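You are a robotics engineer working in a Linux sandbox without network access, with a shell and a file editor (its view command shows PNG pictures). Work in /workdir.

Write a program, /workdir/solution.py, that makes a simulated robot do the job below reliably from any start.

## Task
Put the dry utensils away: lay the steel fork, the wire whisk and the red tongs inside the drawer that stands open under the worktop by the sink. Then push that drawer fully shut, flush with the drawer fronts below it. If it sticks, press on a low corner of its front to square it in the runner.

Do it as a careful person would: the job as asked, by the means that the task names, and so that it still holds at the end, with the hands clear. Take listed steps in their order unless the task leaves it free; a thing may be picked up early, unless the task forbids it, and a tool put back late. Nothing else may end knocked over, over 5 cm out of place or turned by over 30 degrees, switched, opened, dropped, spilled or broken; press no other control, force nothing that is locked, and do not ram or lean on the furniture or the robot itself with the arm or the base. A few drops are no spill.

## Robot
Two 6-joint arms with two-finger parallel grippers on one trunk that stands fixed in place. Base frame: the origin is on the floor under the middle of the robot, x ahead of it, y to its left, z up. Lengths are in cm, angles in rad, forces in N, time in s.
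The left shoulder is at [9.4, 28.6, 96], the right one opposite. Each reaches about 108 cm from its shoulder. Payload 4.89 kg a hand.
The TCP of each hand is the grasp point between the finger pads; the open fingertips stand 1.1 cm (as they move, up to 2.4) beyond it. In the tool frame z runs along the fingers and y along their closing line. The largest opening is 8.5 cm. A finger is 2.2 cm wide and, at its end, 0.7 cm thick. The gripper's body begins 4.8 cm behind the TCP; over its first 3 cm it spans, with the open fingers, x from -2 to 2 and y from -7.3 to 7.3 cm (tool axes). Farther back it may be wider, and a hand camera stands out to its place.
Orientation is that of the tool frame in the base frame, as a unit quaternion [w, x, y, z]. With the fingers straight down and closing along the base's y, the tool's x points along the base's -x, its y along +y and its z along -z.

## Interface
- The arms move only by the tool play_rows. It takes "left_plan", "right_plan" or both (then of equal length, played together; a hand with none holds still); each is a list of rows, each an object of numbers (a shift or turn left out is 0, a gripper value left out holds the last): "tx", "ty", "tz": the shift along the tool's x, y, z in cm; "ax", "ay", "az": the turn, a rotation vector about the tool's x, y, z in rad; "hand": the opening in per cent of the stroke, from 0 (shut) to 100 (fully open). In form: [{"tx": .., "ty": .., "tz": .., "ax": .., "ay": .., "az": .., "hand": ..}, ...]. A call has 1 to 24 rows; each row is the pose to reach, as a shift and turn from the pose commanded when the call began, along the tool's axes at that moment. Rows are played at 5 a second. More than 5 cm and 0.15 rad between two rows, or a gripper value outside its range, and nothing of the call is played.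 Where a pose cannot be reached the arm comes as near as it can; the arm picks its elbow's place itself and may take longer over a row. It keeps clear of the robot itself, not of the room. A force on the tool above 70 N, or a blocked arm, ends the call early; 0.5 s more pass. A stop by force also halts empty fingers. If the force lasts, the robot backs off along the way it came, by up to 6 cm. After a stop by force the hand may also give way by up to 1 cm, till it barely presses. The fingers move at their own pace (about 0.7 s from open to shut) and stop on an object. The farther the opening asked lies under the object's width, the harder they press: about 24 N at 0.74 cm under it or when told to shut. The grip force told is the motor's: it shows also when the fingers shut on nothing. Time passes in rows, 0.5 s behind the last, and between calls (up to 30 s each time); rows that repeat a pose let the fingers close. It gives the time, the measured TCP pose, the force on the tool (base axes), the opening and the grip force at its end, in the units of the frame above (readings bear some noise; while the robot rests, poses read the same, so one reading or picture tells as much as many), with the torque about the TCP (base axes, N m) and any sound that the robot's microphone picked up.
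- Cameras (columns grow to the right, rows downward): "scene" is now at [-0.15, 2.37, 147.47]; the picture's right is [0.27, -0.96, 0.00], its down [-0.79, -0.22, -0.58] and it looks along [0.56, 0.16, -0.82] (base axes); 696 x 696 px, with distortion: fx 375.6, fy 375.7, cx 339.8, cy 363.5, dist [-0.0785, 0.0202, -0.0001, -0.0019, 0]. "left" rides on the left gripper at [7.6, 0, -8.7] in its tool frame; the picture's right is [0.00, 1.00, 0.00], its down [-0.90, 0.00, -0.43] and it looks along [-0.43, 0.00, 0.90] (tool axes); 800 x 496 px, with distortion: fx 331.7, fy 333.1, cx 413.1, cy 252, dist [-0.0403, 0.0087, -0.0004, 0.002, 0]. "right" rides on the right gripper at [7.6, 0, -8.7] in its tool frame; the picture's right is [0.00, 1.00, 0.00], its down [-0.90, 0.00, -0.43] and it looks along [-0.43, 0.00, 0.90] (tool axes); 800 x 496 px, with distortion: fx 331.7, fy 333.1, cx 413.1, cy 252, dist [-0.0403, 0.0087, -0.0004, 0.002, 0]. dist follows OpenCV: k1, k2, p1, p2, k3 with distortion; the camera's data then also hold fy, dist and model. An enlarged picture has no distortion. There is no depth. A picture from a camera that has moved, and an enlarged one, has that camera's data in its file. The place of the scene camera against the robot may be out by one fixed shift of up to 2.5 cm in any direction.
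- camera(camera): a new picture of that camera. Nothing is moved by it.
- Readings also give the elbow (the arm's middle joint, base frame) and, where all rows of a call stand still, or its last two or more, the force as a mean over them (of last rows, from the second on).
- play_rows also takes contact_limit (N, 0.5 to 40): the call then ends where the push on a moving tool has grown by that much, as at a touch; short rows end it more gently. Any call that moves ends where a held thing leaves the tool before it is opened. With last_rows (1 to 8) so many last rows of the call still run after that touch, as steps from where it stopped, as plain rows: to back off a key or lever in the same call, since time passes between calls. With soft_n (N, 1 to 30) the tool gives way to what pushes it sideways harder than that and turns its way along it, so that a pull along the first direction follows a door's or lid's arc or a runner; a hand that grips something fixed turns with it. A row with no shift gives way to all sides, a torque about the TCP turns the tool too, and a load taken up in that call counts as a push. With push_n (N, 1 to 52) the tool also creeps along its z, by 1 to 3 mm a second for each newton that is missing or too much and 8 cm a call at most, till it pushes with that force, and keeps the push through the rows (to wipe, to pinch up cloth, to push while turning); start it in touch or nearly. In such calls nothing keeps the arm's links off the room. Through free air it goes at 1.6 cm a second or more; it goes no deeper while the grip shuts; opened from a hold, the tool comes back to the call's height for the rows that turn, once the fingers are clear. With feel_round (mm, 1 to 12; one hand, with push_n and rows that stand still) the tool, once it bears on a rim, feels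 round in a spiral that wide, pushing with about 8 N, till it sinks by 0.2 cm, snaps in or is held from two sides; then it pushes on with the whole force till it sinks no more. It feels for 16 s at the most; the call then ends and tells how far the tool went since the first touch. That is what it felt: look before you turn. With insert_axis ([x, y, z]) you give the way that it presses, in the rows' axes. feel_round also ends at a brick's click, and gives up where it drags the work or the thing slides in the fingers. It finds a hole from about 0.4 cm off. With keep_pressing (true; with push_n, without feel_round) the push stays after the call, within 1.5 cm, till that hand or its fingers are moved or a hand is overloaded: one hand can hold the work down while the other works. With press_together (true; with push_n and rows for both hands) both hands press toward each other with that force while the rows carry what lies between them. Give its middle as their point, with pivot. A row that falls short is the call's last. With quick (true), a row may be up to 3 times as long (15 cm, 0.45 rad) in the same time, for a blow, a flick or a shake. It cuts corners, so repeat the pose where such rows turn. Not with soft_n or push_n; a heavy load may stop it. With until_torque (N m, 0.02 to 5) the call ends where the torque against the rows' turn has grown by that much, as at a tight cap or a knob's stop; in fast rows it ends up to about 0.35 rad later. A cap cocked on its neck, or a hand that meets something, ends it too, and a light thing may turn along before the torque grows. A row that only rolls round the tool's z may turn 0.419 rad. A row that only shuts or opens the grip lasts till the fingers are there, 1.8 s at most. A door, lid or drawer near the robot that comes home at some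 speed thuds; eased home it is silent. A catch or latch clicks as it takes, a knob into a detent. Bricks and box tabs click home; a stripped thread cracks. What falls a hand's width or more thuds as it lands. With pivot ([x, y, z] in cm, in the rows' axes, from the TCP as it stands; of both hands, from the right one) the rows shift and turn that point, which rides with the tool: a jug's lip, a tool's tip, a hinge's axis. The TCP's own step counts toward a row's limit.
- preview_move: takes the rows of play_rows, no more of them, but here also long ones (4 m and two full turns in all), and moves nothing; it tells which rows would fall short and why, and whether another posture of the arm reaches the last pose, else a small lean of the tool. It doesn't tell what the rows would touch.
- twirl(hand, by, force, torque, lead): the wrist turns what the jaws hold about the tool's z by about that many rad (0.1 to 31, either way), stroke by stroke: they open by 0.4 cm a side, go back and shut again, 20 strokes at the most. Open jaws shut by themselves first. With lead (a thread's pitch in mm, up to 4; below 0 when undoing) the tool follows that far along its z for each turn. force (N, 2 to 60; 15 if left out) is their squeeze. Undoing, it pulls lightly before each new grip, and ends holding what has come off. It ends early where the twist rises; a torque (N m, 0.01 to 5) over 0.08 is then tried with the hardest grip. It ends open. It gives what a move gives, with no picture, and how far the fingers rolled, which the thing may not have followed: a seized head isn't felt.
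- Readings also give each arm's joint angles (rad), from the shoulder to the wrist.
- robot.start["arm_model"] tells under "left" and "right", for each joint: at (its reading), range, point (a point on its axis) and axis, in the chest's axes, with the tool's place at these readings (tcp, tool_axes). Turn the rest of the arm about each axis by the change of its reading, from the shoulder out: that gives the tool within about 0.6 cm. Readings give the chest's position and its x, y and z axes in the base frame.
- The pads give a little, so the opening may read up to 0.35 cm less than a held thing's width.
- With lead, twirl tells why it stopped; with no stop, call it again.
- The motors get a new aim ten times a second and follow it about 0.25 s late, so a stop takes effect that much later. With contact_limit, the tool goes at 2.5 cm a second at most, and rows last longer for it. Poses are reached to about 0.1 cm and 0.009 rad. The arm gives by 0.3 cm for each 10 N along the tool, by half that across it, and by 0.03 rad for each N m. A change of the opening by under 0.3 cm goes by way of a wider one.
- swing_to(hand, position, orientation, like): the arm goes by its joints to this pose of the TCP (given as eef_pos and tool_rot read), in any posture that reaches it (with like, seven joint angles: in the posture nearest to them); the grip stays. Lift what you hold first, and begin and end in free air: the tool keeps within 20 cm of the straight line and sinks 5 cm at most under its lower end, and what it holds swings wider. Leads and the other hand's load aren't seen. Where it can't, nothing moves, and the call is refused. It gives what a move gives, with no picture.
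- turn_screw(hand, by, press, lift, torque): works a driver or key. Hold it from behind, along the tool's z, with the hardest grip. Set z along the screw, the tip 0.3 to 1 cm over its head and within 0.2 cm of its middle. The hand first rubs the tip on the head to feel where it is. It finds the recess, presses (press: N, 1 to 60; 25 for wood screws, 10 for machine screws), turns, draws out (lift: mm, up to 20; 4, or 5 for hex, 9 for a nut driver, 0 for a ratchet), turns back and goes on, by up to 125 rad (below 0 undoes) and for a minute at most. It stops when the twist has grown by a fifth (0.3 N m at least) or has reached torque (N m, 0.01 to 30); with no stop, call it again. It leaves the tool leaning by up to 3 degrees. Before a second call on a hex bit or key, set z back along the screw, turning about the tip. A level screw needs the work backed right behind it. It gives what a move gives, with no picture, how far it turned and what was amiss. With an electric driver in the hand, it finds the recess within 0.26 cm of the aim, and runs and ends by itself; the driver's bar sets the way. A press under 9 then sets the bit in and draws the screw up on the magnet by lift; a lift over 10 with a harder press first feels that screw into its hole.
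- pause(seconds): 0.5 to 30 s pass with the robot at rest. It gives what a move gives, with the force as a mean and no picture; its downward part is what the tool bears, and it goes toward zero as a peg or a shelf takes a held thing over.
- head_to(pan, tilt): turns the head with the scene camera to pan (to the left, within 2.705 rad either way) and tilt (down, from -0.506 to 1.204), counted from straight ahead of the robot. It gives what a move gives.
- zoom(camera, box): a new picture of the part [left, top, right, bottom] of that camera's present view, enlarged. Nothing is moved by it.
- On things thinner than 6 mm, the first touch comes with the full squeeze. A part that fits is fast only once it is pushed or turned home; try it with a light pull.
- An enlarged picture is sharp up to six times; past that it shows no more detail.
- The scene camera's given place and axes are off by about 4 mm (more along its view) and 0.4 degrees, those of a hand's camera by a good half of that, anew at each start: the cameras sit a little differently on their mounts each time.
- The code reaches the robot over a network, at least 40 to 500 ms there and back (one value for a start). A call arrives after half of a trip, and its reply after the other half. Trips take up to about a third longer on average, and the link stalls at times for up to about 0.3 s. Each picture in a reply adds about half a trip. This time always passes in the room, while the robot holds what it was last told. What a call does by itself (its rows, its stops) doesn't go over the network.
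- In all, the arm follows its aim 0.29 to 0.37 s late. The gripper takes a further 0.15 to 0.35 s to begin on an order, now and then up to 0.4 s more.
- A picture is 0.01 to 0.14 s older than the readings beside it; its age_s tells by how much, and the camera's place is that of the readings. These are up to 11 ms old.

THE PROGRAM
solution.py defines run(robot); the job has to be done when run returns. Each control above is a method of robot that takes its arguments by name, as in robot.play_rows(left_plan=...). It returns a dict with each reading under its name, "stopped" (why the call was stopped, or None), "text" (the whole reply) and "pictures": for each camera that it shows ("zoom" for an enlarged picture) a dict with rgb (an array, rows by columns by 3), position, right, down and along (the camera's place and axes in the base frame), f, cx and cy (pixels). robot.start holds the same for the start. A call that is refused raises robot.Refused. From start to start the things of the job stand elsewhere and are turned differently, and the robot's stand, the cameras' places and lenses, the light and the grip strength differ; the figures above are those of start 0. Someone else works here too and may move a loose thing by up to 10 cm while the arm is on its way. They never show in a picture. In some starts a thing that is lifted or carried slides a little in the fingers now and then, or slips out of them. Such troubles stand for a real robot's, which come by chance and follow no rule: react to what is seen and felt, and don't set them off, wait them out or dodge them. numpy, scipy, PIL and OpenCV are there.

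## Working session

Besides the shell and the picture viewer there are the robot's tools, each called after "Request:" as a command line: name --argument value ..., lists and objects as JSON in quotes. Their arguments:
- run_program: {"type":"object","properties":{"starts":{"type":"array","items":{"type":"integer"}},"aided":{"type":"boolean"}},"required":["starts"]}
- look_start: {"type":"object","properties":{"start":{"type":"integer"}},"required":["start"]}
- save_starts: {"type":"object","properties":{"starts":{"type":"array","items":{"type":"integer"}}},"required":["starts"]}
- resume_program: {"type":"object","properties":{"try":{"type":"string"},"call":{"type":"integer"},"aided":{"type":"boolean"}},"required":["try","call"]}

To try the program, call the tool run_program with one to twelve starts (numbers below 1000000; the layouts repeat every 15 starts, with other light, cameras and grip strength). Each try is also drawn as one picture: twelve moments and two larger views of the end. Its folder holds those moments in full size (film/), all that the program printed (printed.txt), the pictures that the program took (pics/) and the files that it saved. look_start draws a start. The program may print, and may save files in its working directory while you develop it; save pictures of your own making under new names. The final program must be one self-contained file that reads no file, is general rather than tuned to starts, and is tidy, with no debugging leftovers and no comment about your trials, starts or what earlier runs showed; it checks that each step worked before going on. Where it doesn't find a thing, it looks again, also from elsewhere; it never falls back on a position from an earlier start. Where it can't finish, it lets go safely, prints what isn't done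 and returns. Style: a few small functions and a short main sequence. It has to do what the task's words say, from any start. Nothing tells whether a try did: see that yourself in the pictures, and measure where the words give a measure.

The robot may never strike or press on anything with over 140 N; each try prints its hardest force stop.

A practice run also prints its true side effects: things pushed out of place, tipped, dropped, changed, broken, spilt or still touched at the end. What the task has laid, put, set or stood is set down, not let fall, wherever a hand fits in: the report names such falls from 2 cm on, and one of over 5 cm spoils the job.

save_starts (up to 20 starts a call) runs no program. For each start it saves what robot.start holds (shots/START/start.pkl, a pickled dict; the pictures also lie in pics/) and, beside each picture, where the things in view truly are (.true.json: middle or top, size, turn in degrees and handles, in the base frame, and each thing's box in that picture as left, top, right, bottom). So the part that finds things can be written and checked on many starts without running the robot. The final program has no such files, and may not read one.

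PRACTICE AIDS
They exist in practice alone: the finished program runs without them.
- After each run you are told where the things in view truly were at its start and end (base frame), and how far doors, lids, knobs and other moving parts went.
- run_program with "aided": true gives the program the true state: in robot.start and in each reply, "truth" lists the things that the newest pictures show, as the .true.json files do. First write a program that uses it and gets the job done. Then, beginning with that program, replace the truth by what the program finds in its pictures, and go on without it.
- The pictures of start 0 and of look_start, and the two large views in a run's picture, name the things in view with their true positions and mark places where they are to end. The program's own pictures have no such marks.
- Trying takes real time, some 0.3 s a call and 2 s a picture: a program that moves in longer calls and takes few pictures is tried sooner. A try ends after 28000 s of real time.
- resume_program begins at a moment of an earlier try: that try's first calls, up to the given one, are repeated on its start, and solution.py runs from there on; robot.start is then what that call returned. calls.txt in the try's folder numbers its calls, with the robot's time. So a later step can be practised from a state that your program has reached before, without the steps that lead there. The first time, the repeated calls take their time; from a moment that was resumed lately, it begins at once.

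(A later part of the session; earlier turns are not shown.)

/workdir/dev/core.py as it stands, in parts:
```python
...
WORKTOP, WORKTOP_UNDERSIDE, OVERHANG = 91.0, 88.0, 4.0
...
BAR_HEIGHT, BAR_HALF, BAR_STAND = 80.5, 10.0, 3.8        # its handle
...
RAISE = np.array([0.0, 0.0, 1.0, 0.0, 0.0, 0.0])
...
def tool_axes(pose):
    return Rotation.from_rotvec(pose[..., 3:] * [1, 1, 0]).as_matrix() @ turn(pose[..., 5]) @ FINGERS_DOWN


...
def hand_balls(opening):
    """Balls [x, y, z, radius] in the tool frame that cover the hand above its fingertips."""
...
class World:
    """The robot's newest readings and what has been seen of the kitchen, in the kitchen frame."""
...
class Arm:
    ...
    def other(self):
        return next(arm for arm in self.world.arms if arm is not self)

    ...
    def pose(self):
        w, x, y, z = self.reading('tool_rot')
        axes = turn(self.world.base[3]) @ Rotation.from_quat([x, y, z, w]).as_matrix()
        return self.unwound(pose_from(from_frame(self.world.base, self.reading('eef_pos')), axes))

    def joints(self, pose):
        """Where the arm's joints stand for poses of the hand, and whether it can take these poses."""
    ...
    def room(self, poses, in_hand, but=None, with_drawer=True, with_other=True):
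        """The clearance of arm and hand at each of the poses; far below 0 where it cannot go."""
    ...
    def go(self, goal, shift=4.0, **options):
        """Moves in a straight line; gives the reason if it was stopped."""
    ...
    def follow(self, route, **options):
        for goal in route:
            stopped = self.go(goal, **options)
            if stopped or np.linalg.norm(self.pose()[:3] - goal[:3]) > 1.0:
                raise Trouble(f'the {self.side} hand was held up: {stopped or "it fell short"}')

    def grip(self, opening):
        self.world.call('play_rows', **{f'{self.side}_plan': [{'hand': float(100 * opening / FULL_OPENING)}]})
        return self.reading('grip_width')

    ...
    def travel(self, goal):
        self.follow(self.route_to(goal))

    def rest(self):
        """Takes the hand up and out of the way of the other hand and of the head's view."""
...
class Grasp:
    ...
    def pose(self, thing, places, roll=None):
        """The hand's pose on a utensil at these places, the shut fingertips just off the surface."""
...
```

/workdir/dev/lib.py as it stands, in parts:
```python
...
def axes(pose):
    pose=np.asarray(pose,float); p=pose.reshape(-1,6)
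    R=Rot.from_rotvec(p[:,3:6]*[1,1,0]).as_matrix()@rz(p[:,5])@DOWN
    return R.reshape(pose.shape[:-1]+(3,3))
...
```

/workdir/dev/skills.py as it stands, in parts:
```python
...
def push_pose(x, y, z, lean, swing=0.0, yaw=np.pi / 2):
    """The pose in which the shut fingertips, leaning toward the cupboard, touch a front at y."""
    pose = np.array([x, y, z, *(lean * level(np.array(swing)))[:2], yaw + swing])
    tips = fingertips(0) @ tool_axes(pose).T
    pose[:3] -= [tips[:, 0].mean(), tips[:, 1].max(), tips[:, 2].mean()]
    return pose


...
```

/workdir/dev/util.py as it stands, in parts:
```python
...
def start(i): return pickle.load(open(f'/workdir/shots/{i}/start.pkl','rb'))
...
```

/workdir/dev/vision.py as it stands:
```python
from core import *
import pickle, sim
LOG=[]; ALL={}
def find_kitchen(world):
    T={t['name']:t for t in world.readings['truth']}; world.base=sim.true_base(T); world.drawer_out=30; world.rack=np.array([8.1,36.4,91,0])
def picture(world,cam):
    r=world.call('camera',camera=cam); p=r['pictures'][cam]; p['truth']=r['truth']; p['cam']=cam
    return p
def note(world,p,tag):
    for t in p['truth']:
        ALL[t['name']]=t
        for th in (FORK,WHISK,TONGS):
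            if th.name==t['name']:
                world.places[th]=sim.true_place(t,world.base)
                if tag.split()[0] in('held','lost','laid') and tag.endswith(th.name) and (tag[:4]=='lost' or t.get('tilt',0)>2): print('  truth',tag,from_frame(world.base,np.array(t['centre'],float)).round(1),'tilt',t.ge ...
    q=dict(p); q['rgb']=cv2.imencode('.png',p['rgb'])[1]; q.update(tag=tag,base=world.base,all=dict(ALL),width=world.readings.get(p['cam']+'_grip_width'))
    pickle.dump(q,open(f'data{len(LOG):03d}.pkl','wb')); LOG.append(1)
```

```bash
cd /workdir; ls runs/*/data*.pkl | wc -l; cat > solution.py <<'E'
import sys; sys.path.insert(0,'/workdir/dev')
from skills import *
def run(robot):
    world = World(robot); vision.find_kitchen(world)
    arm = world.arms[1]; arm.other.rest()
    k = int(abs(robot.start['right_eef_pos'][2]) * 100) % 3
    x, z, off = [(0, 79.3, BAR_STAND - .6), (14, 82, 0), (0, 79.3, BAR_STAND - .6)][k]
    face = OVERHANG - world.drawer_out - off
    first = push_pose(x, face - 3, z, 0.3)
    arm.travel(first + RAISE * 14); arm.grip(0); arm.follow([first])
    for y, sh in ((-10, 1 + k), (OVERHANG - 2.5, 1 + k), (OVERHANG + 1.5, .2)):
        stopped = arm.go(push_pose(x, y - off, z, 0.7), shift=sh, **({'contact_limit': 20} if k < 2 or y > 4 else {}))
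        if stopped: break
    print(k, arm.pose().round(1), [l for l in world.readings['text'].split('\n') if 'heard' in l])
E
```

```text
379
```

Request:
run_program --starts '[13,16,17,21,24,25]' --aided true

```text
start 13: the program crashed; ended at 8 s after 4 calls; force stops 0; side effects: none; picture: runs/008_start13/film.png
truly, at the start (base frame, cm): fork middle [85.0, 3.1, 92.1], turned 98.0 degrees; top sink drawer inside top [59.9, -23.9, 76.8], turned -90.0 degrees; whisk middle [72.2, -33.1, 93.7], turned 88.0 degrees; tongs middle [71.4, -0.5, 92.5], turned 101.0 degrees; top sink drawer middle [53.3, -23.9, 78.7], slid to 30.0 (shut 0.0, open 47.5)
truly, at the end (base frame, cm): fork middle [85.0, 3.1, 92.1], turned 98.0 degrees; top sink drawer inside top [59.9, -23.9, 76.8], turned -90.0 degrees; whisk middle [72.2, -33.1, 93.7], turned 88.0 degrees; tongs middle [71.4, -0.5, 92.5], turned 101.0 degrees; top sink drawer middle [53.3, -23.9, 78.7], slid to 30.0 (shut 0.0, open 47.5)
truly, parts that move: top sink drawer slides from 0 (shut) to 475 (open) mm: 300 at the start, 300 to 300 on the way, 300 at the end
Traceback (most recent call last):
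  File "solution.py", line 10, in run
    arm.travel(first + RAISE * 14); arm.grip(0); arm.follow([first])
                                                 ~~~~~~~~~~^^^^^^^^^
  File "/workdir/dev/core.py", line 260, in follow
    raise Trouble(f'the {self.side} hand was held up: {stopped or "it fell short"}')
core.Trouble: the right hand was held up: it fell short

start 16: the program ran to its end; ended at 16 s after 7 calls; force stops 0; side effects: sink u3 drawer4 is still touched; picture: runs/008_start16/film.png
truly, at the start (base frame, cm): fork middle [72.1, 32.1, 92.1], turned 130.0 degrees; top sink drawer inside top [80.4, -2.8, 76.8], turned -45.0 degrees; whisk middle [88.6, 0.8, 93.7], turned 138.0 degrees; tongs middle [59.0, 25.9, 92.5], turned 123.0 degrees; top sink drawer middle [75.7, -7.5, 78.7], slid to 30.0 (shut 0.0, open 47.5); tap spout middle [61.4, 81.2, 118.2], turned to 0.0 degrees (shut 0.0, open 60.0); tap lever middle [71.1, 82.5, 98.2], turned to 0.0 degrees (shut 0.0, open 40.0); sponge middle [79.2, 48.1, 92.6]
truly, at the end (base frame, cm): fork middle [72.1, 32.1, 92.1], turned 130.0 degrees; whisk middle [88.6, 0.8, 93.7], turned 138.0 degrees; tongs middle [59.0, 25.9, 92.5], turned 123.0 degrees; top sink drawer middle [97.0, 13.7, 78.7], slid to -0.0 (shut 0.0, open 47.5); second sink drawer middle [97.0, 13.7, 64.1], slid to 0.0 (shut 0.0, open 47.5); tap spout middle [61.4, 81.2, 118.2], turned to 0.0 degrees (shut 0.0, open 60.0); third sink drawer middle [97.0, 13.7, 49.6], slid to 0.0 (shut 0.0, open 47.5); dish rack middle [111.0, 16.3, 97.3], turned -45.0 degrees
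truly, parts that move: top sink drawer slides from 0 (shut) to 475 (open) mm: 300 at the start, 0 to 300 on the way, -0 at the end; tap spout turns from 0 (shut) to 60 (open) degrees: 0 at the start, 0 to 0 on the way, 0 at the end; tap lever turns from 0 (shut) to 40 (open) degrees: 0 at the start, 0 to 0 on the way, 0 at the end; second sink drawer slides from 0 (shut) to 475 (open) mm: 0 at the start, 0 to 0 on the way, 0 at the end; third sink drawer slides from 0 (shut) to 475 (open) mm: 0 at the start, 0 to 0 on the way, 0 at the end
2 [ 0.2 -2.3 80.9  0.7  0.   1.6] []

start 17: the program ran to its end; ended at 24 s after 7 calls; force stops 0; side effects: sink u3 drawer4 is still touched; picture: runs/008_start17/film.png
truly, at the start (base frame, cm): fork middle [77.4, 28.1, 92.1], turned -42.0 degrees; top sink drawer inside top [80.4, -2.8, 76.8], turned -45.0 degrees; whisk middle [94.5, -8.9, 93.7], turned -67.0 degrees; tongs middle [67.0, 28.6, 92.5], turned 129.0 degrees; top sink drawer middle [75.7, -7.5, 78.7], slid to 30.0 (shut 0.0, open 47.5); tap spout middle [61.4, 81.2, 118.2], turned to 0.0 degrees (shut 0.0, open 60.0); tap lever middle [71.1, 82.5, 98.2], turned to 0.0 degrees (shut 0.0, open 40.0); sponge middle [79.2, 48.1, 92.6]
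truly, at the end (base frame, cm): fork middle [77.4, 28.1, 92.1], turned -42.0 degrees; whisk middle [94.5, -8.9, 93.7], turned -67.0 degrees; tongs middle [67.0, 28.6, 92.5], turned 129.0 degrees; top sink drawer middle [96.9, 13.8, 78.7], slid to -0.0 (shut 0.0, open 47.5); second sink drawer middle [96.9, 13.8, 64.1], slid to 0.0 (shut 0.0, open 47.5); tap spout middle [61.4, 81.2, 118.2], turned to 0.0 degrees (shut 0.0, open 60.0); third sink drawer middle [96.9, 13.8, 49.6], slid to 0.0 (shut 0.0, open 47.5); dish rack middle [111.0, 16.3, 97.3], turned -45.0 degrees
truly, parts that move: top sink drawer slides from 0 (shut) to 475 (open) mm: 300 at the start, 0 to 300 on the way, -0 at the end; tap spout turns from 0 (shut) to 60 (open) degrees: 0 at the start, 0 to 0 on the way, 0 at the end; tap lever turns from 0 (shut) to 40 (open) degrees: 0 at the start, 0 to 0 on the way, 0 at the end; second sink drawer slides from 0 (shut) to 475 (open) mm: 0 at the start, 0 to 0 on the way, 0 at the end; third sink drawer slides from 0 (shut) to 475 (open) mm: 0 at the start, 0 to 0 on the way, 0 at the end
0 [ 0.1 -2.3 80.9  0.7 -0.   1.6] []

start 21: the program ran to its end; ended at 25 s after 7 calls; force stops 0; side effects: sink u3 drawer4 is still touched; picture: runs/008_start21/film.png
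truly, at the start (base frame, cm): fork middle [88.8, 2.2, 92.1], turned 98.0 degrees; top sink drawer inside top [69.9, -23.9, 76.8], turned -90.0 degrees; whisk middle [73.5, -31.6, 93.7], turned -75.0 degrees; tongs middle [74.8, 11.7, 92.7], turned -114.0 degrees; top sink drawer middle [63.2, -23.9, 78.7], slid to 30.0 (shut 0.0, open 47.5)
truly, at the end (base frame, cm): fork middle [88.8, 2.2, 92.1], turned 98.0 degrees; whisk middle [73.5, -31.6, 93.7], turned -75.0 degrees; tongs middle [74.8, 11.7, 92.7], turned -114.0 degrees; top sink drawer middle [93.2, -23.9, 78.7], slid to -0.0 (shut 0.0, open 47.5); second sink drawer middle [93.2, -23.9, 64.1], slid to 0.0 (shut 0.0, open 47.5); third sink drawer middle [93.2, -23.9, 49.6], slid to 0.0 (shut 0.0, open 47.5); dish rack middle [105.0, -32.0, 97.3], turned -90.0 degrees
truly, parts that move: top sink drawer slides from 0 (shut) to 475 (open) mm: 300 at the start, 0 to 300 on the way, -0 at the end; second sink drawer slides from 0 (shut) to 475 (open) mm: 0 at the start, 0 to 0 on the way, 0 at the end; third sink drawer slides from 0 (shut) to 475 (open) mm: 0 at the start, 0 to 0 on the way, 0 at the end
0 [-0.  -2.3 80.9  0.7 -0.   1.6] []

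start 24: the program ran to its end; ended at 27 s after 7 calls; force stops 0; side effects: sink u3 drawer4 is still touched; picture: runs/008_start24/film.png
truly, at the start (base frame, cm): fork middle [71.1, 35.1, 92.1], turned 128.0 degrees; top sink drawer inside top [80.4, -2.8, 76.8], turned -45.0 degrees; whisk middle [87.1, -5.8, 93.7], turned -55.0 degrees; tongs middle [65.8, 23.9, 92.5], turned 159.0 degrees; top sink drawer middle [75.7, -7.5, 78.7], slid to 30.0 (shut 0.0, open 47.5); sponge middle [79.2, 48.1, 92.6]
truly, at the end (base frame, cm): fork middle [71.1, 35.1, 92.1], turned 128.0 degrees; whisk middle [87.1, -5.8, 93.7], turned -55.0 degrees; tongs middle [65.8, 23.9, 92.5], turned 159.0 degrees; top sink drawer middle [96.9, 13.8, 78.7], slid to -0.0 (shut 0.0, open 47.5); second sink drawer middle [96.9, 13.8, 64.1], slid to 0.0 (shut 0.0, open 47.5); tap spout middle [61.4, 81.2, 118.2], turned to 0.0 degrees (shut 0.0, open 60.0); third sink drawer middle [96.9, 13.8, 49.6], slid to 0.0 (shut 0.0, open 47.5); dish rack middle [111.0, 16.3, 97.3], turned -45.0 degrees
truly, parts that move: top sink drawer slides from 0 (shut) to 475 (open) mm: 300 at the start, 0 to 300 on the way, -0 at the end; second sink drawer slides from 0 (shut) to 475 (open) mm: 0 at the start, 0 to 0 on the way, 0 at the end; third sink drawer slides from 0 (shut) to 475 (open) mm: 0 at the start, 0 to 0 on the way, 0 at the end; tap spout turns from 0 (shut) to 60 (open) degrees: 0 at the start, 0 to 0 on the way, 0 at the end
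0 [-0.1 -2.4 80.9  0.7 -0.   1.6] []

start 25: the program ran to its end; ended at 27 s after 7 calls; force stops 0; side effects: sink u3 drawer4 is still touched; picture: runs/008_start25/film.png
truly, at the start (base frame, cm): fork middle [76.4, 29.8, 92.1], turned 135.0 degrees; top sink drawer inside top [80.4, -2.8, 76.8], turned -45.0 degrees; whisk middle [84.4, -3.5, 93.7], turned 139.0 degrees; tongs middle [75.9, 23.0, 92.5], turned -44.0 degrees; top sink drawer middle [75.7, -7.5, 78.7], slid to 30.0 (shut 0.0, open 47.5); sponge middle [79.2, 48.1, 92.6]
truly, at the end (base frame, cm): fork middle [76.4, 29.8, 92.1], turned 135.0 degrees; whisk middle [84.4, -3.5, 93.7], turned 139.0 degrees; tongs middle [75.9, 23.0, 92.5], turned -44.0 degrees; top sink drawer middle [97.0, 13.7, 78.7], slid to -0.0 (shut 0.0, open 47.5); second sink drawer middle [97.0, 13.7, 64.1], slid to 0.0 (shut 0.0, open 47.5); tap spout middle [61.4, 81.2, 118.2], turned to 0.0 degrees (shut 0.0, open 60.0); third sink drawer middle [97.0, 13.7, 49.6], slid to 0.0 (shut 0.0, open 47.5); dish rack middle [111.0, 16.3, 97.3], turned -45.0 degrees
truly, parts that move: top sink drawer slides from 0 (shut) to 475 (open) mm: 300 at the start, 0 to 300 on the way, -0 at the end; second sink drawer slides from 0 (shut) to 475 (open) mm: 0 at the start, 0 to 0 on the way, 0 at the end; third sink drawer slides from 0 (shut) to 475 (open) mm: 0 at the start, 0 to 0 on the way, 0 at the end; tap spout turns from 0 (shut) to 60 (open) degrees: 0 at the start, 0 to 0 on the way, 0 at the end
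0 [ 0.  -2.2 80.8  0.7  0.   1.6] []
```

```bash
cd /workdir; cat > solution.py <<'E'
import sys; sys.path.insert(0,'/workdir/dev')
from skills import *
np.set_printoptions(suppress=True,precision=1,linewidth=200)
def pv(arm, poses):
    now = arm.pose(); axes = tool_axes(now); poses=np.array(poses)
    turns = Rotation.from_matrix(axes.T @ tool_axes(poses)).as_rotvec()
    rows = [dict(zip(('tx', 'ty', 'tz', 'ax', 'ay', 'az'), map(float, row))) for row in np.hstack([(poses[:, :3] - now[:3]) @ axes, turns])]
    return arm.world.robot.preview_move(**{arm.side+'_plan':rows})['text']
def run(robot):
    world = World(robot); vision.find_kitchen(world)
    arm = world.arms[1]; arm.other.rest()
    arm.travel(push_pose(-5,-30,95,.3)); arm.grip(0)
    for x in (0,-13,-24,14,25):
      for y in (-32,-38):
        for lean in (0,.3,.7):
            p=push_pose(x,y,80,lean); j=arm.joints(p)
            print(x,y,lean,'span %.0f'%j['span'],'room',arm.room(p[None],hand_balls(0),with_drawer=False),pv(arm,[p+RAISE*14,p])[-175:].split('fall short')[-1][:130])
E
```

```text
(no output)
```

Request:
run_program --starts '[13]' --aided true

```text
start 13: the program crashed; ended at 5 s after 2 calls; force stops 0; side effects: none; picture: runs/009_start13/film.png
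truly, at the start (base frame, cm): fork middle [85.0, 3.1, 92.1], turned 98.0 degrees; top sink drawer inside top [59.9, -23.9, 76.8], turned -90.0 degrees; whisk middle [72.2, -33.1, 93.7], turned 88.0 degrees; tongs middle [71.4, -0.5, 92.5], turned 101.0 degrees; top sink drawer middle [53.3, -23.9, 78.7], slid to 30.0 (shut 0.0, open 47.5)
truly, at the end (base frame, cm): fork middle [85.0, 3.1, 92.1], turned 98.0 degrees; top sink drawer inside top [59.9, -23.9, 76.8], turned -90.0 degrees; whisk middle [72.2, -33.1, 93.7], turned 88.0 degrees; tongs middle [71.4, -0.5, 92.5], turned 101.0 degrees; top sink drawer middle [53.3, -23.9, 78.7], slid to 30.0 (shut 0.0, open 47.5)
truly, parts that move: top sink drawer slides from 0 (shut) to 475 (open) mm: 300 at the start, 300 to 300 on the way, 300 at the end
Traceback (most recent call last):
  File "solution.py", line 12, in run
    arm.travel(push_pose(-5,-30,95,.3)); arm.grip(0)
    ~~~~~~~~~~^^^^^^^^^^^^^^^^^^^^^^^^^
  File "/workdir/dev/core.py", line 289, in travel
    self.follow(self.route_to(goal))
    ~~~~~~~~~~~^^^^^^^^^^^^^^^^^^^^^
  File "/workdir/dev/core.py", line 260, in follow
    raise Trouble(f'the {self.side} hand was held up: {stopped or "it fell short"}')
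core.Trouble: the right hand was held up: stopped in row 7 (right hand): the arm was blocked; the commanded pose is now the measured one
```

```bash
cd /workdir; ls; ls dev runs; wc -l dev/*.py; cat dev/core.py
```

```text
dev
pics
runs
shots
solution.py
start0
tab.py
dev:
__pycache__
core.py
lib.py
room.py
shape.py
sim.py
skills.py
sweep.py
tri.py
util.py
vision.py

runs:
002_start8
003_start3
004_start0
004_start1
004_start18
004_start2
004_start33
004_start4
004_start5
004_start6
005_start7
006_start0
006_start3
007_start1
007_start10
007_start11
007_start12
007_start14
007_start2
007_start4
007_start5
007_start6
007_start7
007_start8
007_start9
008_start13
008_start16
008_start17
008_start21
008_start24
008_start25
009_start13
  380 dev/core.py
   70 dev/lib.py
   31 dev/room.py
   15 dev/shape.py
   23 dev/sim.py
  183 dev/skills.py
   25 dev/sweep.py
   18 dev/tri.py
   45 dev/util.py
   17 dev/vision.py
  807 total
import itertools
from dataclasses import dataclass

import cv2
import numpy as np
from scipy.spatial.transform import Rotation

# The kitchen frame has its origin on the floor under the worktop's front edge, in the middle of
# the drawer: x runs along the edge to the right, y into the cupboard, z up. Lengths are in cm.
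WORKTOP, WORKTOP_UNDERSIDE, OVERHANG = 91.0, 88.0, 4.0
FLOOR, RIM, INNER, OUTER = 76.8, 84.4, 25.65, 26.85      # the drawer's box: heights, half widths
FRONT_LOW, FRONT_TOP, FRONT_HALF = 73.5, 86.8, 29.8      # its front
BAR_HEIGHT, BAR_HALF, BAR_STAND = 80.5, 10.0, 3.8        # its handle
SIDE_WALL = 32.0
RACK = np.array([21.0, 16.0, 12.5])                      # the dish rack's half sides and height

UPPER_ARM, FOREARM, WRIST_SIDE, WRIST_LINK, HAND_LENGTH = 42.5, 39.2, 13.3, 10.0, 24.2
FULL_OPENING = 8.5
FINGERS_DOWN = np.diag([-1.0, 1.0, -1.0])
UP = np.array([0.0, 0.0, 1.0])
RAISE = np.array([0.0, 0.0, 1.0, 0.0, 0.0, 0.0])


@dataclass(frozen=True)
class Utensil:
    """Sizes along the utensil's own x, which runs from its middle toward its head."""
    name: str
    profile: tuple      # (x, half width, height of the centre line)
    grip_at: float      # near the balance point
    grip_width: float   # what the fingers read when they hold it
    opening: float      # of the fingers, to take it and to let it go
    roll_cost: float    # how badly it takes a hand that leans across it
    spot: tuple         # where its middle should come to lie in the drawer


FORK = Utensil('fork', ((-9.6, 0.55, 0.3), (-5, 0.5, 0.8), (1, 0.35, 1.1), (4.3, 1.2, 0.4),
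                        (7, 1.2, 0.6), (9.8, 1.15, 2.0)), -1.3, 0.8, 3.2, 12.0, (-15.5, -12))
WHISK = Utensil('whisk', ((-13, 1.05, 1.05), (-2.2, 1.05, 1.8), (-1, 0.55, 1.9), (2, 1.0, 2.1),
                          (7, 2.25, 2.45), (10, 2.65, 2.65), (12.5, 2.2, 2.8), (14.3, 0.8, 2.95)),
                -4.0, 2.0, 4.6, 3.0, (8, -9))
TONGS = Utensil('tongs', ((-13.6, 0.8, 1.5), (-10.5, 1.0, 1.5), (13.2, 3.5, 1.5)),
                -1.0, 1.3, 7.0, 6.0, (7, -15.5))


class Trouble(Exception):
    """A step did not work; the text says why."""


# ---------------------------------------------------------------- geometry
# A pose of a hand is [x, y, z, lean about x, lean about y, yaw]; a place of a thing is
# [x, y, z of what it lies on, heading].

def wrap(angle):
    return (angle + np.pi) % (2 * np.pi) - np.pi


def unit(v):
    return v / np.maximum(np.linalg.norm(v, axis=-1, keepdims=True), 1e-9)


def level(angle):
    """The level unit vector with this heading."""
    return np.stack([np.cos(angle), np.sin(angle), np.zeros_like(angle)], -1)


def turn(angle):
    return Rotation.from_rotvec(np.multiply.outer(angle, UP)).as_matrix()


def tool_axes(pose):
    return Rotation.from_rotvec(pose[..., 3:] * [1, 1, 0]).as_matrix() @ turn(pose[..., 5]) @ FINGERS_DOWN


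def pose_from(position, axes):
    lean = unit(np.cross(-UP, axes[:, 2])) * np.arccos(np.clip(-axes[2, 2], -1, 1))
    upright = Rotation.from_rotvec(-lean).as_matrix() @ axes @ FINGERS_DOWN
    return np.array([*position, *lean[:2], np.arctan2(upright[1, 0], upright[0, 0])])


def backed_off(pose, by):
    return np.concatenate([pose[..., :3] - by * tool_axes(pose)[..., 2], pose[..., 3:]], -1)


def steps(start, goal, shift=4.0, rotation=0.12):
    count = max(np.linalg.norm(goal[:3] - start[:3]) / shift, np.linalg.norm(goal[3:] - start[3:]) / rotation)
    return np.linspace(start, goal, int(count) + 2)[1:]


def tip_length(opening):
    """How far the fingertips stand beyond the TCP."""
    return np.interp(opening, [0, 2, 3.5, 5, 7, 8.5], [2.35, 2.37, 2.28, 2.09, 1.63, 1.1])


def fingertips(opening):
    return np.array([[x, y * (opening / 2 + 0.7), tip_length(opening)] for x in (-1.1, 1.1) for y in (-1, 1)])


def hand_balls(opening):
    """Balls [x, y, z, radius] in the tool frame that cover the hand above its fingertips."""
    gap = opening / 2
    finger = [(gap + 0.4, tip_length(opening) - 1.6, 0.9), (gap + 1, -1.5, 1.3), (gap + 2.2, -3.5, 1.6), (5.4, -6.5, 1.9)]
    return np.array([(0, side * y, z, r) for y, z, r in finger for side in (-1, 1)]
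                    + [(0, 0, -z, 4.3) for z in (11, 15, 19, 23, 27)]
                    + [(8.4, 0, -10.4, 2.2), (-4.3, 0, -10.5, 2.4)])


def utensil_balls(thing, place):
    x, half, height = np.transpose(thing.profile)
    along = np.linspace(x[0], x[-1], 15)
    centres = place[:3] + np.outer(along, level(place[3])) + np.outer(np.interp(along, x, height), UP)
    return np.column_stack([centres, np.interp(along, x, half)])


def gap_to_boxes(balls, boxes, frame=(0, 0, 0, 0)):
    """Least distance of each set of balls to boxes [x0, x1, y0, y1, z0, z1] that stand in a frame."""
    points = (balls[..., :3] - frame[:3]) @ turn(frame[3])
    boxes = np.array(boxes, float)
    out = np.maximum(boxes[:, 0::2] - points[..., None, :], points[..., None, :] - boxes[:, 1::2])
    distance = np.linalg.norm(np.maximum(out, 0), axis=-1) + np.minimum(out.max(-1), 0)
    return (distance - balls[..., 3:]).min((-1, -2))


def gap_to_balls(balls, others):
    distance = np.linalg.norm(balls[..., None, :3] - others[:, :3], axis=-1)
    return (distance - balls[..., 3:] - others[:, 3]).min((-1, -2))


def from_frame(frame, point):
    return turn(frame[3]) @ point + frame[:3]


# ---------------------------------------------------------------- the robot in the kitchen

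class World:
    """The robot's newest readings and what has been seen of the kitchen, in the kitchen frame."""

    def __init__(self, robot):
        self.robot = robot
        self.readings = dict(robot.start)
        self.base = np.zeros(4)     # the place of the robot's base frame
        self.drawer_out = None
        self.rack = None
        self.places = {}
        self.arms = [Arm(self, 'left'), Arm(self, 'right')]

    def call(self, control, **arguments):
        reply = getattr(self.robot, control)(**arguments)
        self.readings.update(reply)
        return reply

    def furniture(self, with_drawer=True):
        face = OVERHANG - self.drawer_out
        fixed = [[-300, 300, 0, 99, WORKTOP_UNDERSIDE, WORKTOP], [-300, 300, OVERHANG + 2, 99, 0, WORKTOP],
                 [SIDE_WALL, 300, -300, 300, 0, 300],
                 [-300, 300, 56, 300, 0, 300], [-300, -30, 44, 99, 0, 116], [-300, -62, 32, 99, 0, 131]]
        drawer = [[-FRONT_HALF, FRONT_HALF, face, face + 1.8, FRONT_LOW, FRONT_TOP],
                  [-OUTER, OUTER, face, face + 3, FLOOR, RIM], [-OUTER, OUTER, face, 9, FRONT_LOW, FLOOR],
                  [-OUTER, -INNER, face, 9, FLOOR, RIM], [INNER, OUTER, face, 9, FLOOR, RIM]]
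        return fixed + drawer if with_drawer else fixed


class Arm:
    def __init__(self, world, side):
        self.world, self.side = world, side
        self.inward = 1 if side == 'right' else -1
        self.mount = np.add(world.readings['chest position'], world.readings['arm_model'][side]['point'][0])

    @property
    def other(self):
        return next(arm for arm in self.world.arms if arm is not self)

    def reading(self, name):
        return self.world.readings[f'{self.side}_{name}']

    def pose(self):
        w, x, y, z = self.reading('tool_rot')
        axes = turn(self.world.base[3]) @ Rotation.from_quat([x, y, z, w]).as_matrix()
        return self.unwound(pose_from(from_frame(self.world.base, self.reading('eef_pos')), axes))

    def joints(self, pose):
        """Where the arm's joints stand for poses of the hand, and whether it can take these poses."""
        axes, mount = tool_axes(pose), from_frame(self.world.base, self.mount)
        wrist = pose[..., :3] - HAND_LENGTH * axes[..., 2]
        x, y, _ = np.moveaxis(wrist - mount, -1, 0)
        bearing = np.arctan2(y, x) - self.inward * np.arcsin(np.minimum(WRIST_SIDE / np.hypot(x, y), 1))
        left = level(bearing + np.pi / 2)
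        link = np.cross(axes[..., 2], left)
        forearm_end = wrist - WRIST_LINK * unit(link) - self.inward * WRIST_SIDE * left
        out, up = ((forearm_end - mount) * level(bearing)).sum(-1), forearm_end[..., 2] - mount[2]
        span = np.hypot(out, up)
        rise = np.arctan2(up, out) + np.arccos(np.minimum((span**2 + UPPER_ARM**2 - FOREARM**2) / (2 * span * UPPER_ARM), 1))
        elbow = mount + UPPER_ARM * (level(bearing) * np.cos(rise)[..., None] + np.multiply.outer(np.sin(rise), UP))
        twist = np.arctan2(-(link * axes[..., 1]).sum(-1), -(link * axes[..., 0]).sum(-1))
        able = ((span < UPPER_ARM + FOREARM - 0.8) & (span > 20) & (out > 3) & (np.abs(twist) < 2.92)
                & (np.linalg.norm(link, axis=-1) > 0.4))
        yaw = self.world.base[3] + wrap(bearing - self.world.base[3]) + twist
        return dict(mount=mount, elbow=elbow, forearm_end=forearm_end, wrist=wrist, link=unit(link),
                    inward=self.inward * left, yaw=yaw, span=span, able=able)

    def unwound(self, pose):
        """The same pose, with its yaw counted within the wrist's range."""
        yaw = self.joints(pose)['yaw']
        return np.concatenate([pose[..., :5], (yaw + wrap(pose[..., 5] - yaw))[..., None]], -1)

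    def balls(self, poses, in_hand):
        """Balls that cover the links, and the given balls of the tool frame, at each of the poses."""
        j = self.joints(poses)
        corner = j['forearm_end'] + WRIST_SIDE * j['inward']
        parts = [(j['elbow'] + 14 * j['inward'], j['mount'] + 14 * j['inward'], 5, 7.0),
                 (j['elbow'], j['forearm_end'], 7, 5.5),
                 (j['forearm_end'] - 2 * j['inward'], corner, 4, 5.0),
                 (corner - 2 * j['link'], j['wrist'], 3, 5.0)]
        centres = [a + t * (b - a) for a, b, count, _ in parts for t in np.linspace(0, 1, count)]
        radii = [radius for _, _, count, radius in parts for _ in range(count)] + list(in_hand[:, 3])
        hand = poses[:, None, :3] + in_hand[:, :3] @ tool_axes(poses).transpose(0, 2, 1)
        centres = np.concatenate([np.stack(centres, 1), hand], 1)
        return np.concatenate([centres, np.broadcast_to(np.array(radii)[:, None], (*centres.shape[:2], 1))], -1)

    def room(self, poses, in_hand, but=None, with_drawer=True, with_other=True):
        """The clearance of arm and hand at each of the poses; far below 0 where it cannot go."""
        world, able = self.world, self.joints(poses)['able']
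        room = np.full(len(poses), -99.0)
        if not able.any():
            return room
        balls = self.balls(poses[able], in_hand)
        gaps = [gap_to_boxes(balls, world.furniture(with_drawer)),
                gap_to_boxes(balls, [[-13, 16, -56, 56, 70, 80], [-5, 3, -3, 3, 80, 140], [-10, 6, -8, 8, 140, 160]], world.base) - 1]
        if world.rack is not None:
            gaps.append(gap_to_boxes(balls, [[-RACK[0], RACK[0], -RACK[1], RACK[1], 0, RACK[2]]], world.rack))
        if with_other:
            gaps.append(gap_to_balls(balls, self.other.balls(self.other.pose()[None], hand_balls(FULL_OPENING))[0]) - 3)
        gaps += [gap_to_balls(balls, utensil_balls(thing, place)) + 0.5
                 for thing, place in world.places.items() if thing is not but]
        room[able] = np.min(gaps, 0)
        return room

    def play(self, poses, opening=None, **options):
        """Plays up to 24 poses as rows; gives the reply."""
        now = self.pose()
        axes = tool_axes(now)
        turns = Rotation.from_matrix(axes.T @ tool_axes(poses)).as_rotvec()
        rows = [dict(zip(('tx', 'ty', 'tz', 'ax', 'ay', 'az'), map(float, row)))
                for row in np.hstack([(poses[:, :3] - now[:3]) @ axes, turns])]
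        return self.world.call('play_rows', **{f'{self.side}_plan': rows}, **options)

    def go(self, goal, shift=4.0, **options):
        """Moves in a straight line; gives the reason if it was stopped."""
        goal = self.unwound(goal)
        for _ in range(8):
            poses = steps(self.pose(), goal, shift, 0.03 * shift)
            stopped = self.play(poses[:24], **options)['stopped']
            if stopped or len(poses) <= 24:
                return stopped
        return 'the hand does not get there'

    def follow(self, route, **options):
        for goal in route:
            stopped = self.go(goal, **options)
            if stopped or np.linalg.norm(self.pose()[:3] - goal[:3]) > 1.0:
                raise Trouble(f'the {self.side} hand was held up: {stopped or "it fell short"}')

    def grip(self, opening):
        self.world.call('play_rows', **{f'{self.side}_plan': [{'hand': float(100 * opening / FULL_OPENING)}]})
        return self.reading('grip_width')

    def route_room(self, route, in_hand, **options):
        route = self.unwound(np.array(route))
        poses = np.vstack([route[:1]] + [steps(a, b, 2.0) for a, b in zip(route, route[1:])])
        return self.room(poses, in_hand, **options)

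    def route_to(self, goal, margin=2.5):
        """Poses that lead the empty hand to the goal: straight, or raised and by a detour."""
        now, in_hand = self.pose(), hand_balls(self.reading('grip_width'))
        goal = self.unwound(goal)
        routes = [[goal]]
        for height in (108, 118, 130):
            a, b = (pose + RAISE * max(height - pose[2], 0) for pose in (now, goal))
            routes += [[a, goal], [a, b, goal]]
            for x, y in itertools.product((-5, -25, -50), (-5, -20)):
                routes.append([a, np.array([x, y, height, 0, 0, (a[5] + b[5]) / 2]), goal])
                routes.append([a, np.array([x, y, height, 0, 0, (a[5] + b[5]) / 2]), b, goal])
        for route in routes:
            room = self.route_room([now] + route, in_hand)
            if room.min() > max(min(margin, room[0] - 0.5, room[-1] - 0.5), -50):
                return route
        raise Trouble(f'no clear way for the {self.side} hand')

    def travel(self, goal):
        self.follow(self.route_to(goal))

    def rest(self):
        """Takes the hand up and out of the way of the other hand and of the head's view."""
        mount, ahead = from_frame(self.world.base, self.mount), self.world.base[3]
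        bearings = ahead - self.inward * np.radians([25, 15, 5, -5, -15, -25, -35])
        poses = np.array([[*(mount + reach * level(b))[:2], 128, 0, 0, b] for b in bearings for reach in (34, 40)])
        room = self.room(poses, hand_balls(FULL_OPENING), with_other=False)
        goal = poses[np.argmax(np.minimum(room, 4))]
        if np.linalg.norm(self.pose()[:3] - goal[:3]) > 6:
            self.travel(goal)


# ---------------------------------------------------------------- planning

@dataclass
class Grasp:
    arm: Arm
    flip: float     # 0 or pi: the hand's yaw against the utensil's heading
    pitch: float    # the hand's lean along the utensil
    roll: float     # and across it

    def pose(self, thing, places, roll=None):
        """The hand's pose on a utensil at these places, the shut fingertips just off the surface."""
        roll = self.roll if roll is None else roll
        heading = places[..., 3]
        lean = roll * level(heading) + self.pitch * level(heading + np.pi / 2)
        pose = np.concatenate([places[..., :3] + thing.grip_at * level(heading), lean[..., :2],
                               (heading + self.flip)[..., None]], -1)
        axes = tool_axes(pose)
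        height = np.interp(thing.grip_at, *np.transpose(thing.profile)[::2])
        lift = 0.25 - (axes[..., 2, :] @ fingertips(thing.grip_width).T).min(-1)
        return backed_off(pose + RAISE * height, ((lift - height) / -axes[..., 2, 2])[..., None])

    def load(self, thing, opening):
        """Balls in the tool frame for the hand with the utensil in it."""
        place = np.zeros(4)
        pose, balls = self.pose(thing, place, 0), utensil_balls(thing, place)
        balls[:, :3] = (balls[:, :3] - pose[:3]) @ tool_axes(pose)
        return np.vstack([hand_balls(opening), balls])


def plan_laying(grasp, thing):
    """The cost, place and pose for laying the utensil down in the drawer with this grasp."""
    xs, ys, headings = np.arange(-16, 17, 2.0), np.arange(-18, -6, 1.0), np.radians(np.arange(0, 360, 45))
    places = np.array([[x, y, FLOOR, h] for x in xs for y in ys for h in headings])
    poses = grasp.pose(thing, places, 0)
    arm, room = grasp.arm, np.full(len(places), 3.0)
    for height, in_hand in [(5, grasp.load(thing, thing.grip_width)), (11, grasp.load(thing, thing.grip_width)),
                            (0, None), (5, hand_balls(thing.opening - 1.2)), (19, hand_balls(thing.opening - 1.2))]:
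        left = room > 0.3
        if not left.any():
            return None
        if in_hand is None:
            gap = arm.room(poses[left], hand_balls(thing.opening - 1.2)[2:], but=thing, with_other=False)
            laid = np.array([utensil_balls(thing, place) for place in places[left]])
            for other, place in arm.world.places.items():
                if other is not thing:
                    gap = np.minimum(gap, gap_to_balls(laid, utensil_balls(other, place)) + 0.5)
        else:
            gap = arm.room(poses[left] + RAISE * height, in_hand, but=thing, with_other=False)
        room[left] = np.minimum(room[left], gap)
    cost = 0.15 * np.linalg.norm((places[:, :2] - thing.spot) * [1, 2], axis=1) + 3 / np.maximum(room, 0.1)
    best = np.argmin(np.where(room > 0.3, cost, np.inf))
    return (cost[best], places[best], poses[best]) if room[best] > 0.3 else None


def plan_grasp(world, thing, prefer=None):
    """The best way to take the utensil where it lies that also lets it be laid in the drawer."""
    place, options = world.places[thing], []
    for arm, flip, pitch, roll in itertools.product(world.arms, (0, np.pi), np.radians([0, 12, -12, 25, -25, 40, -40]),
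                                                    np.radians([0, 8, -8, 16, -16, 25, -25, 35, -35])):
        grasp = Grasp(arm, flip, pitch, roll)
        pose = grasp.pose(thing, place)
        poses = np.array([backed_off(pose, by) for by in (0, 4, 9, 14)] + [pose + RAISE * 6])
        room = arm.room(poses, hand_balls(thing.opening) + [0, 0, -0.3, 0], but=thing, with_other=False).min()
        if room > 0.2:
            stretch = max(arm.joints(poses)['span'].max() - 78, 0)
            same = prefer is not None and (arm, flip) == (prefer.arm, prefer.flip)
            options.append((3 * abs(pitch) + thing.roll_cost * abs(roll) + 0.3 * stretch + 0.5 / min(room, 1.2) - same, grasp))
    best, layings = None, {}
    for cost, grasp in sorted(options, key=lambda option: option[0]):
        if best and cost + 1 > best[0]:
            break
        key = (grasp.arm, grasp.flip, grasp.pitch)
        if key not in layings:
            layings[key] = plan_laying(grasp, thing)
        if layings[key] and (not best or cost + layings[key][0] < best[0]):
            best = (cost + layings[key][0], grasp)
    if not best:
        raise Trouble(f'no hand can take the {thing.name} where it lies')
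    return best[1]
```

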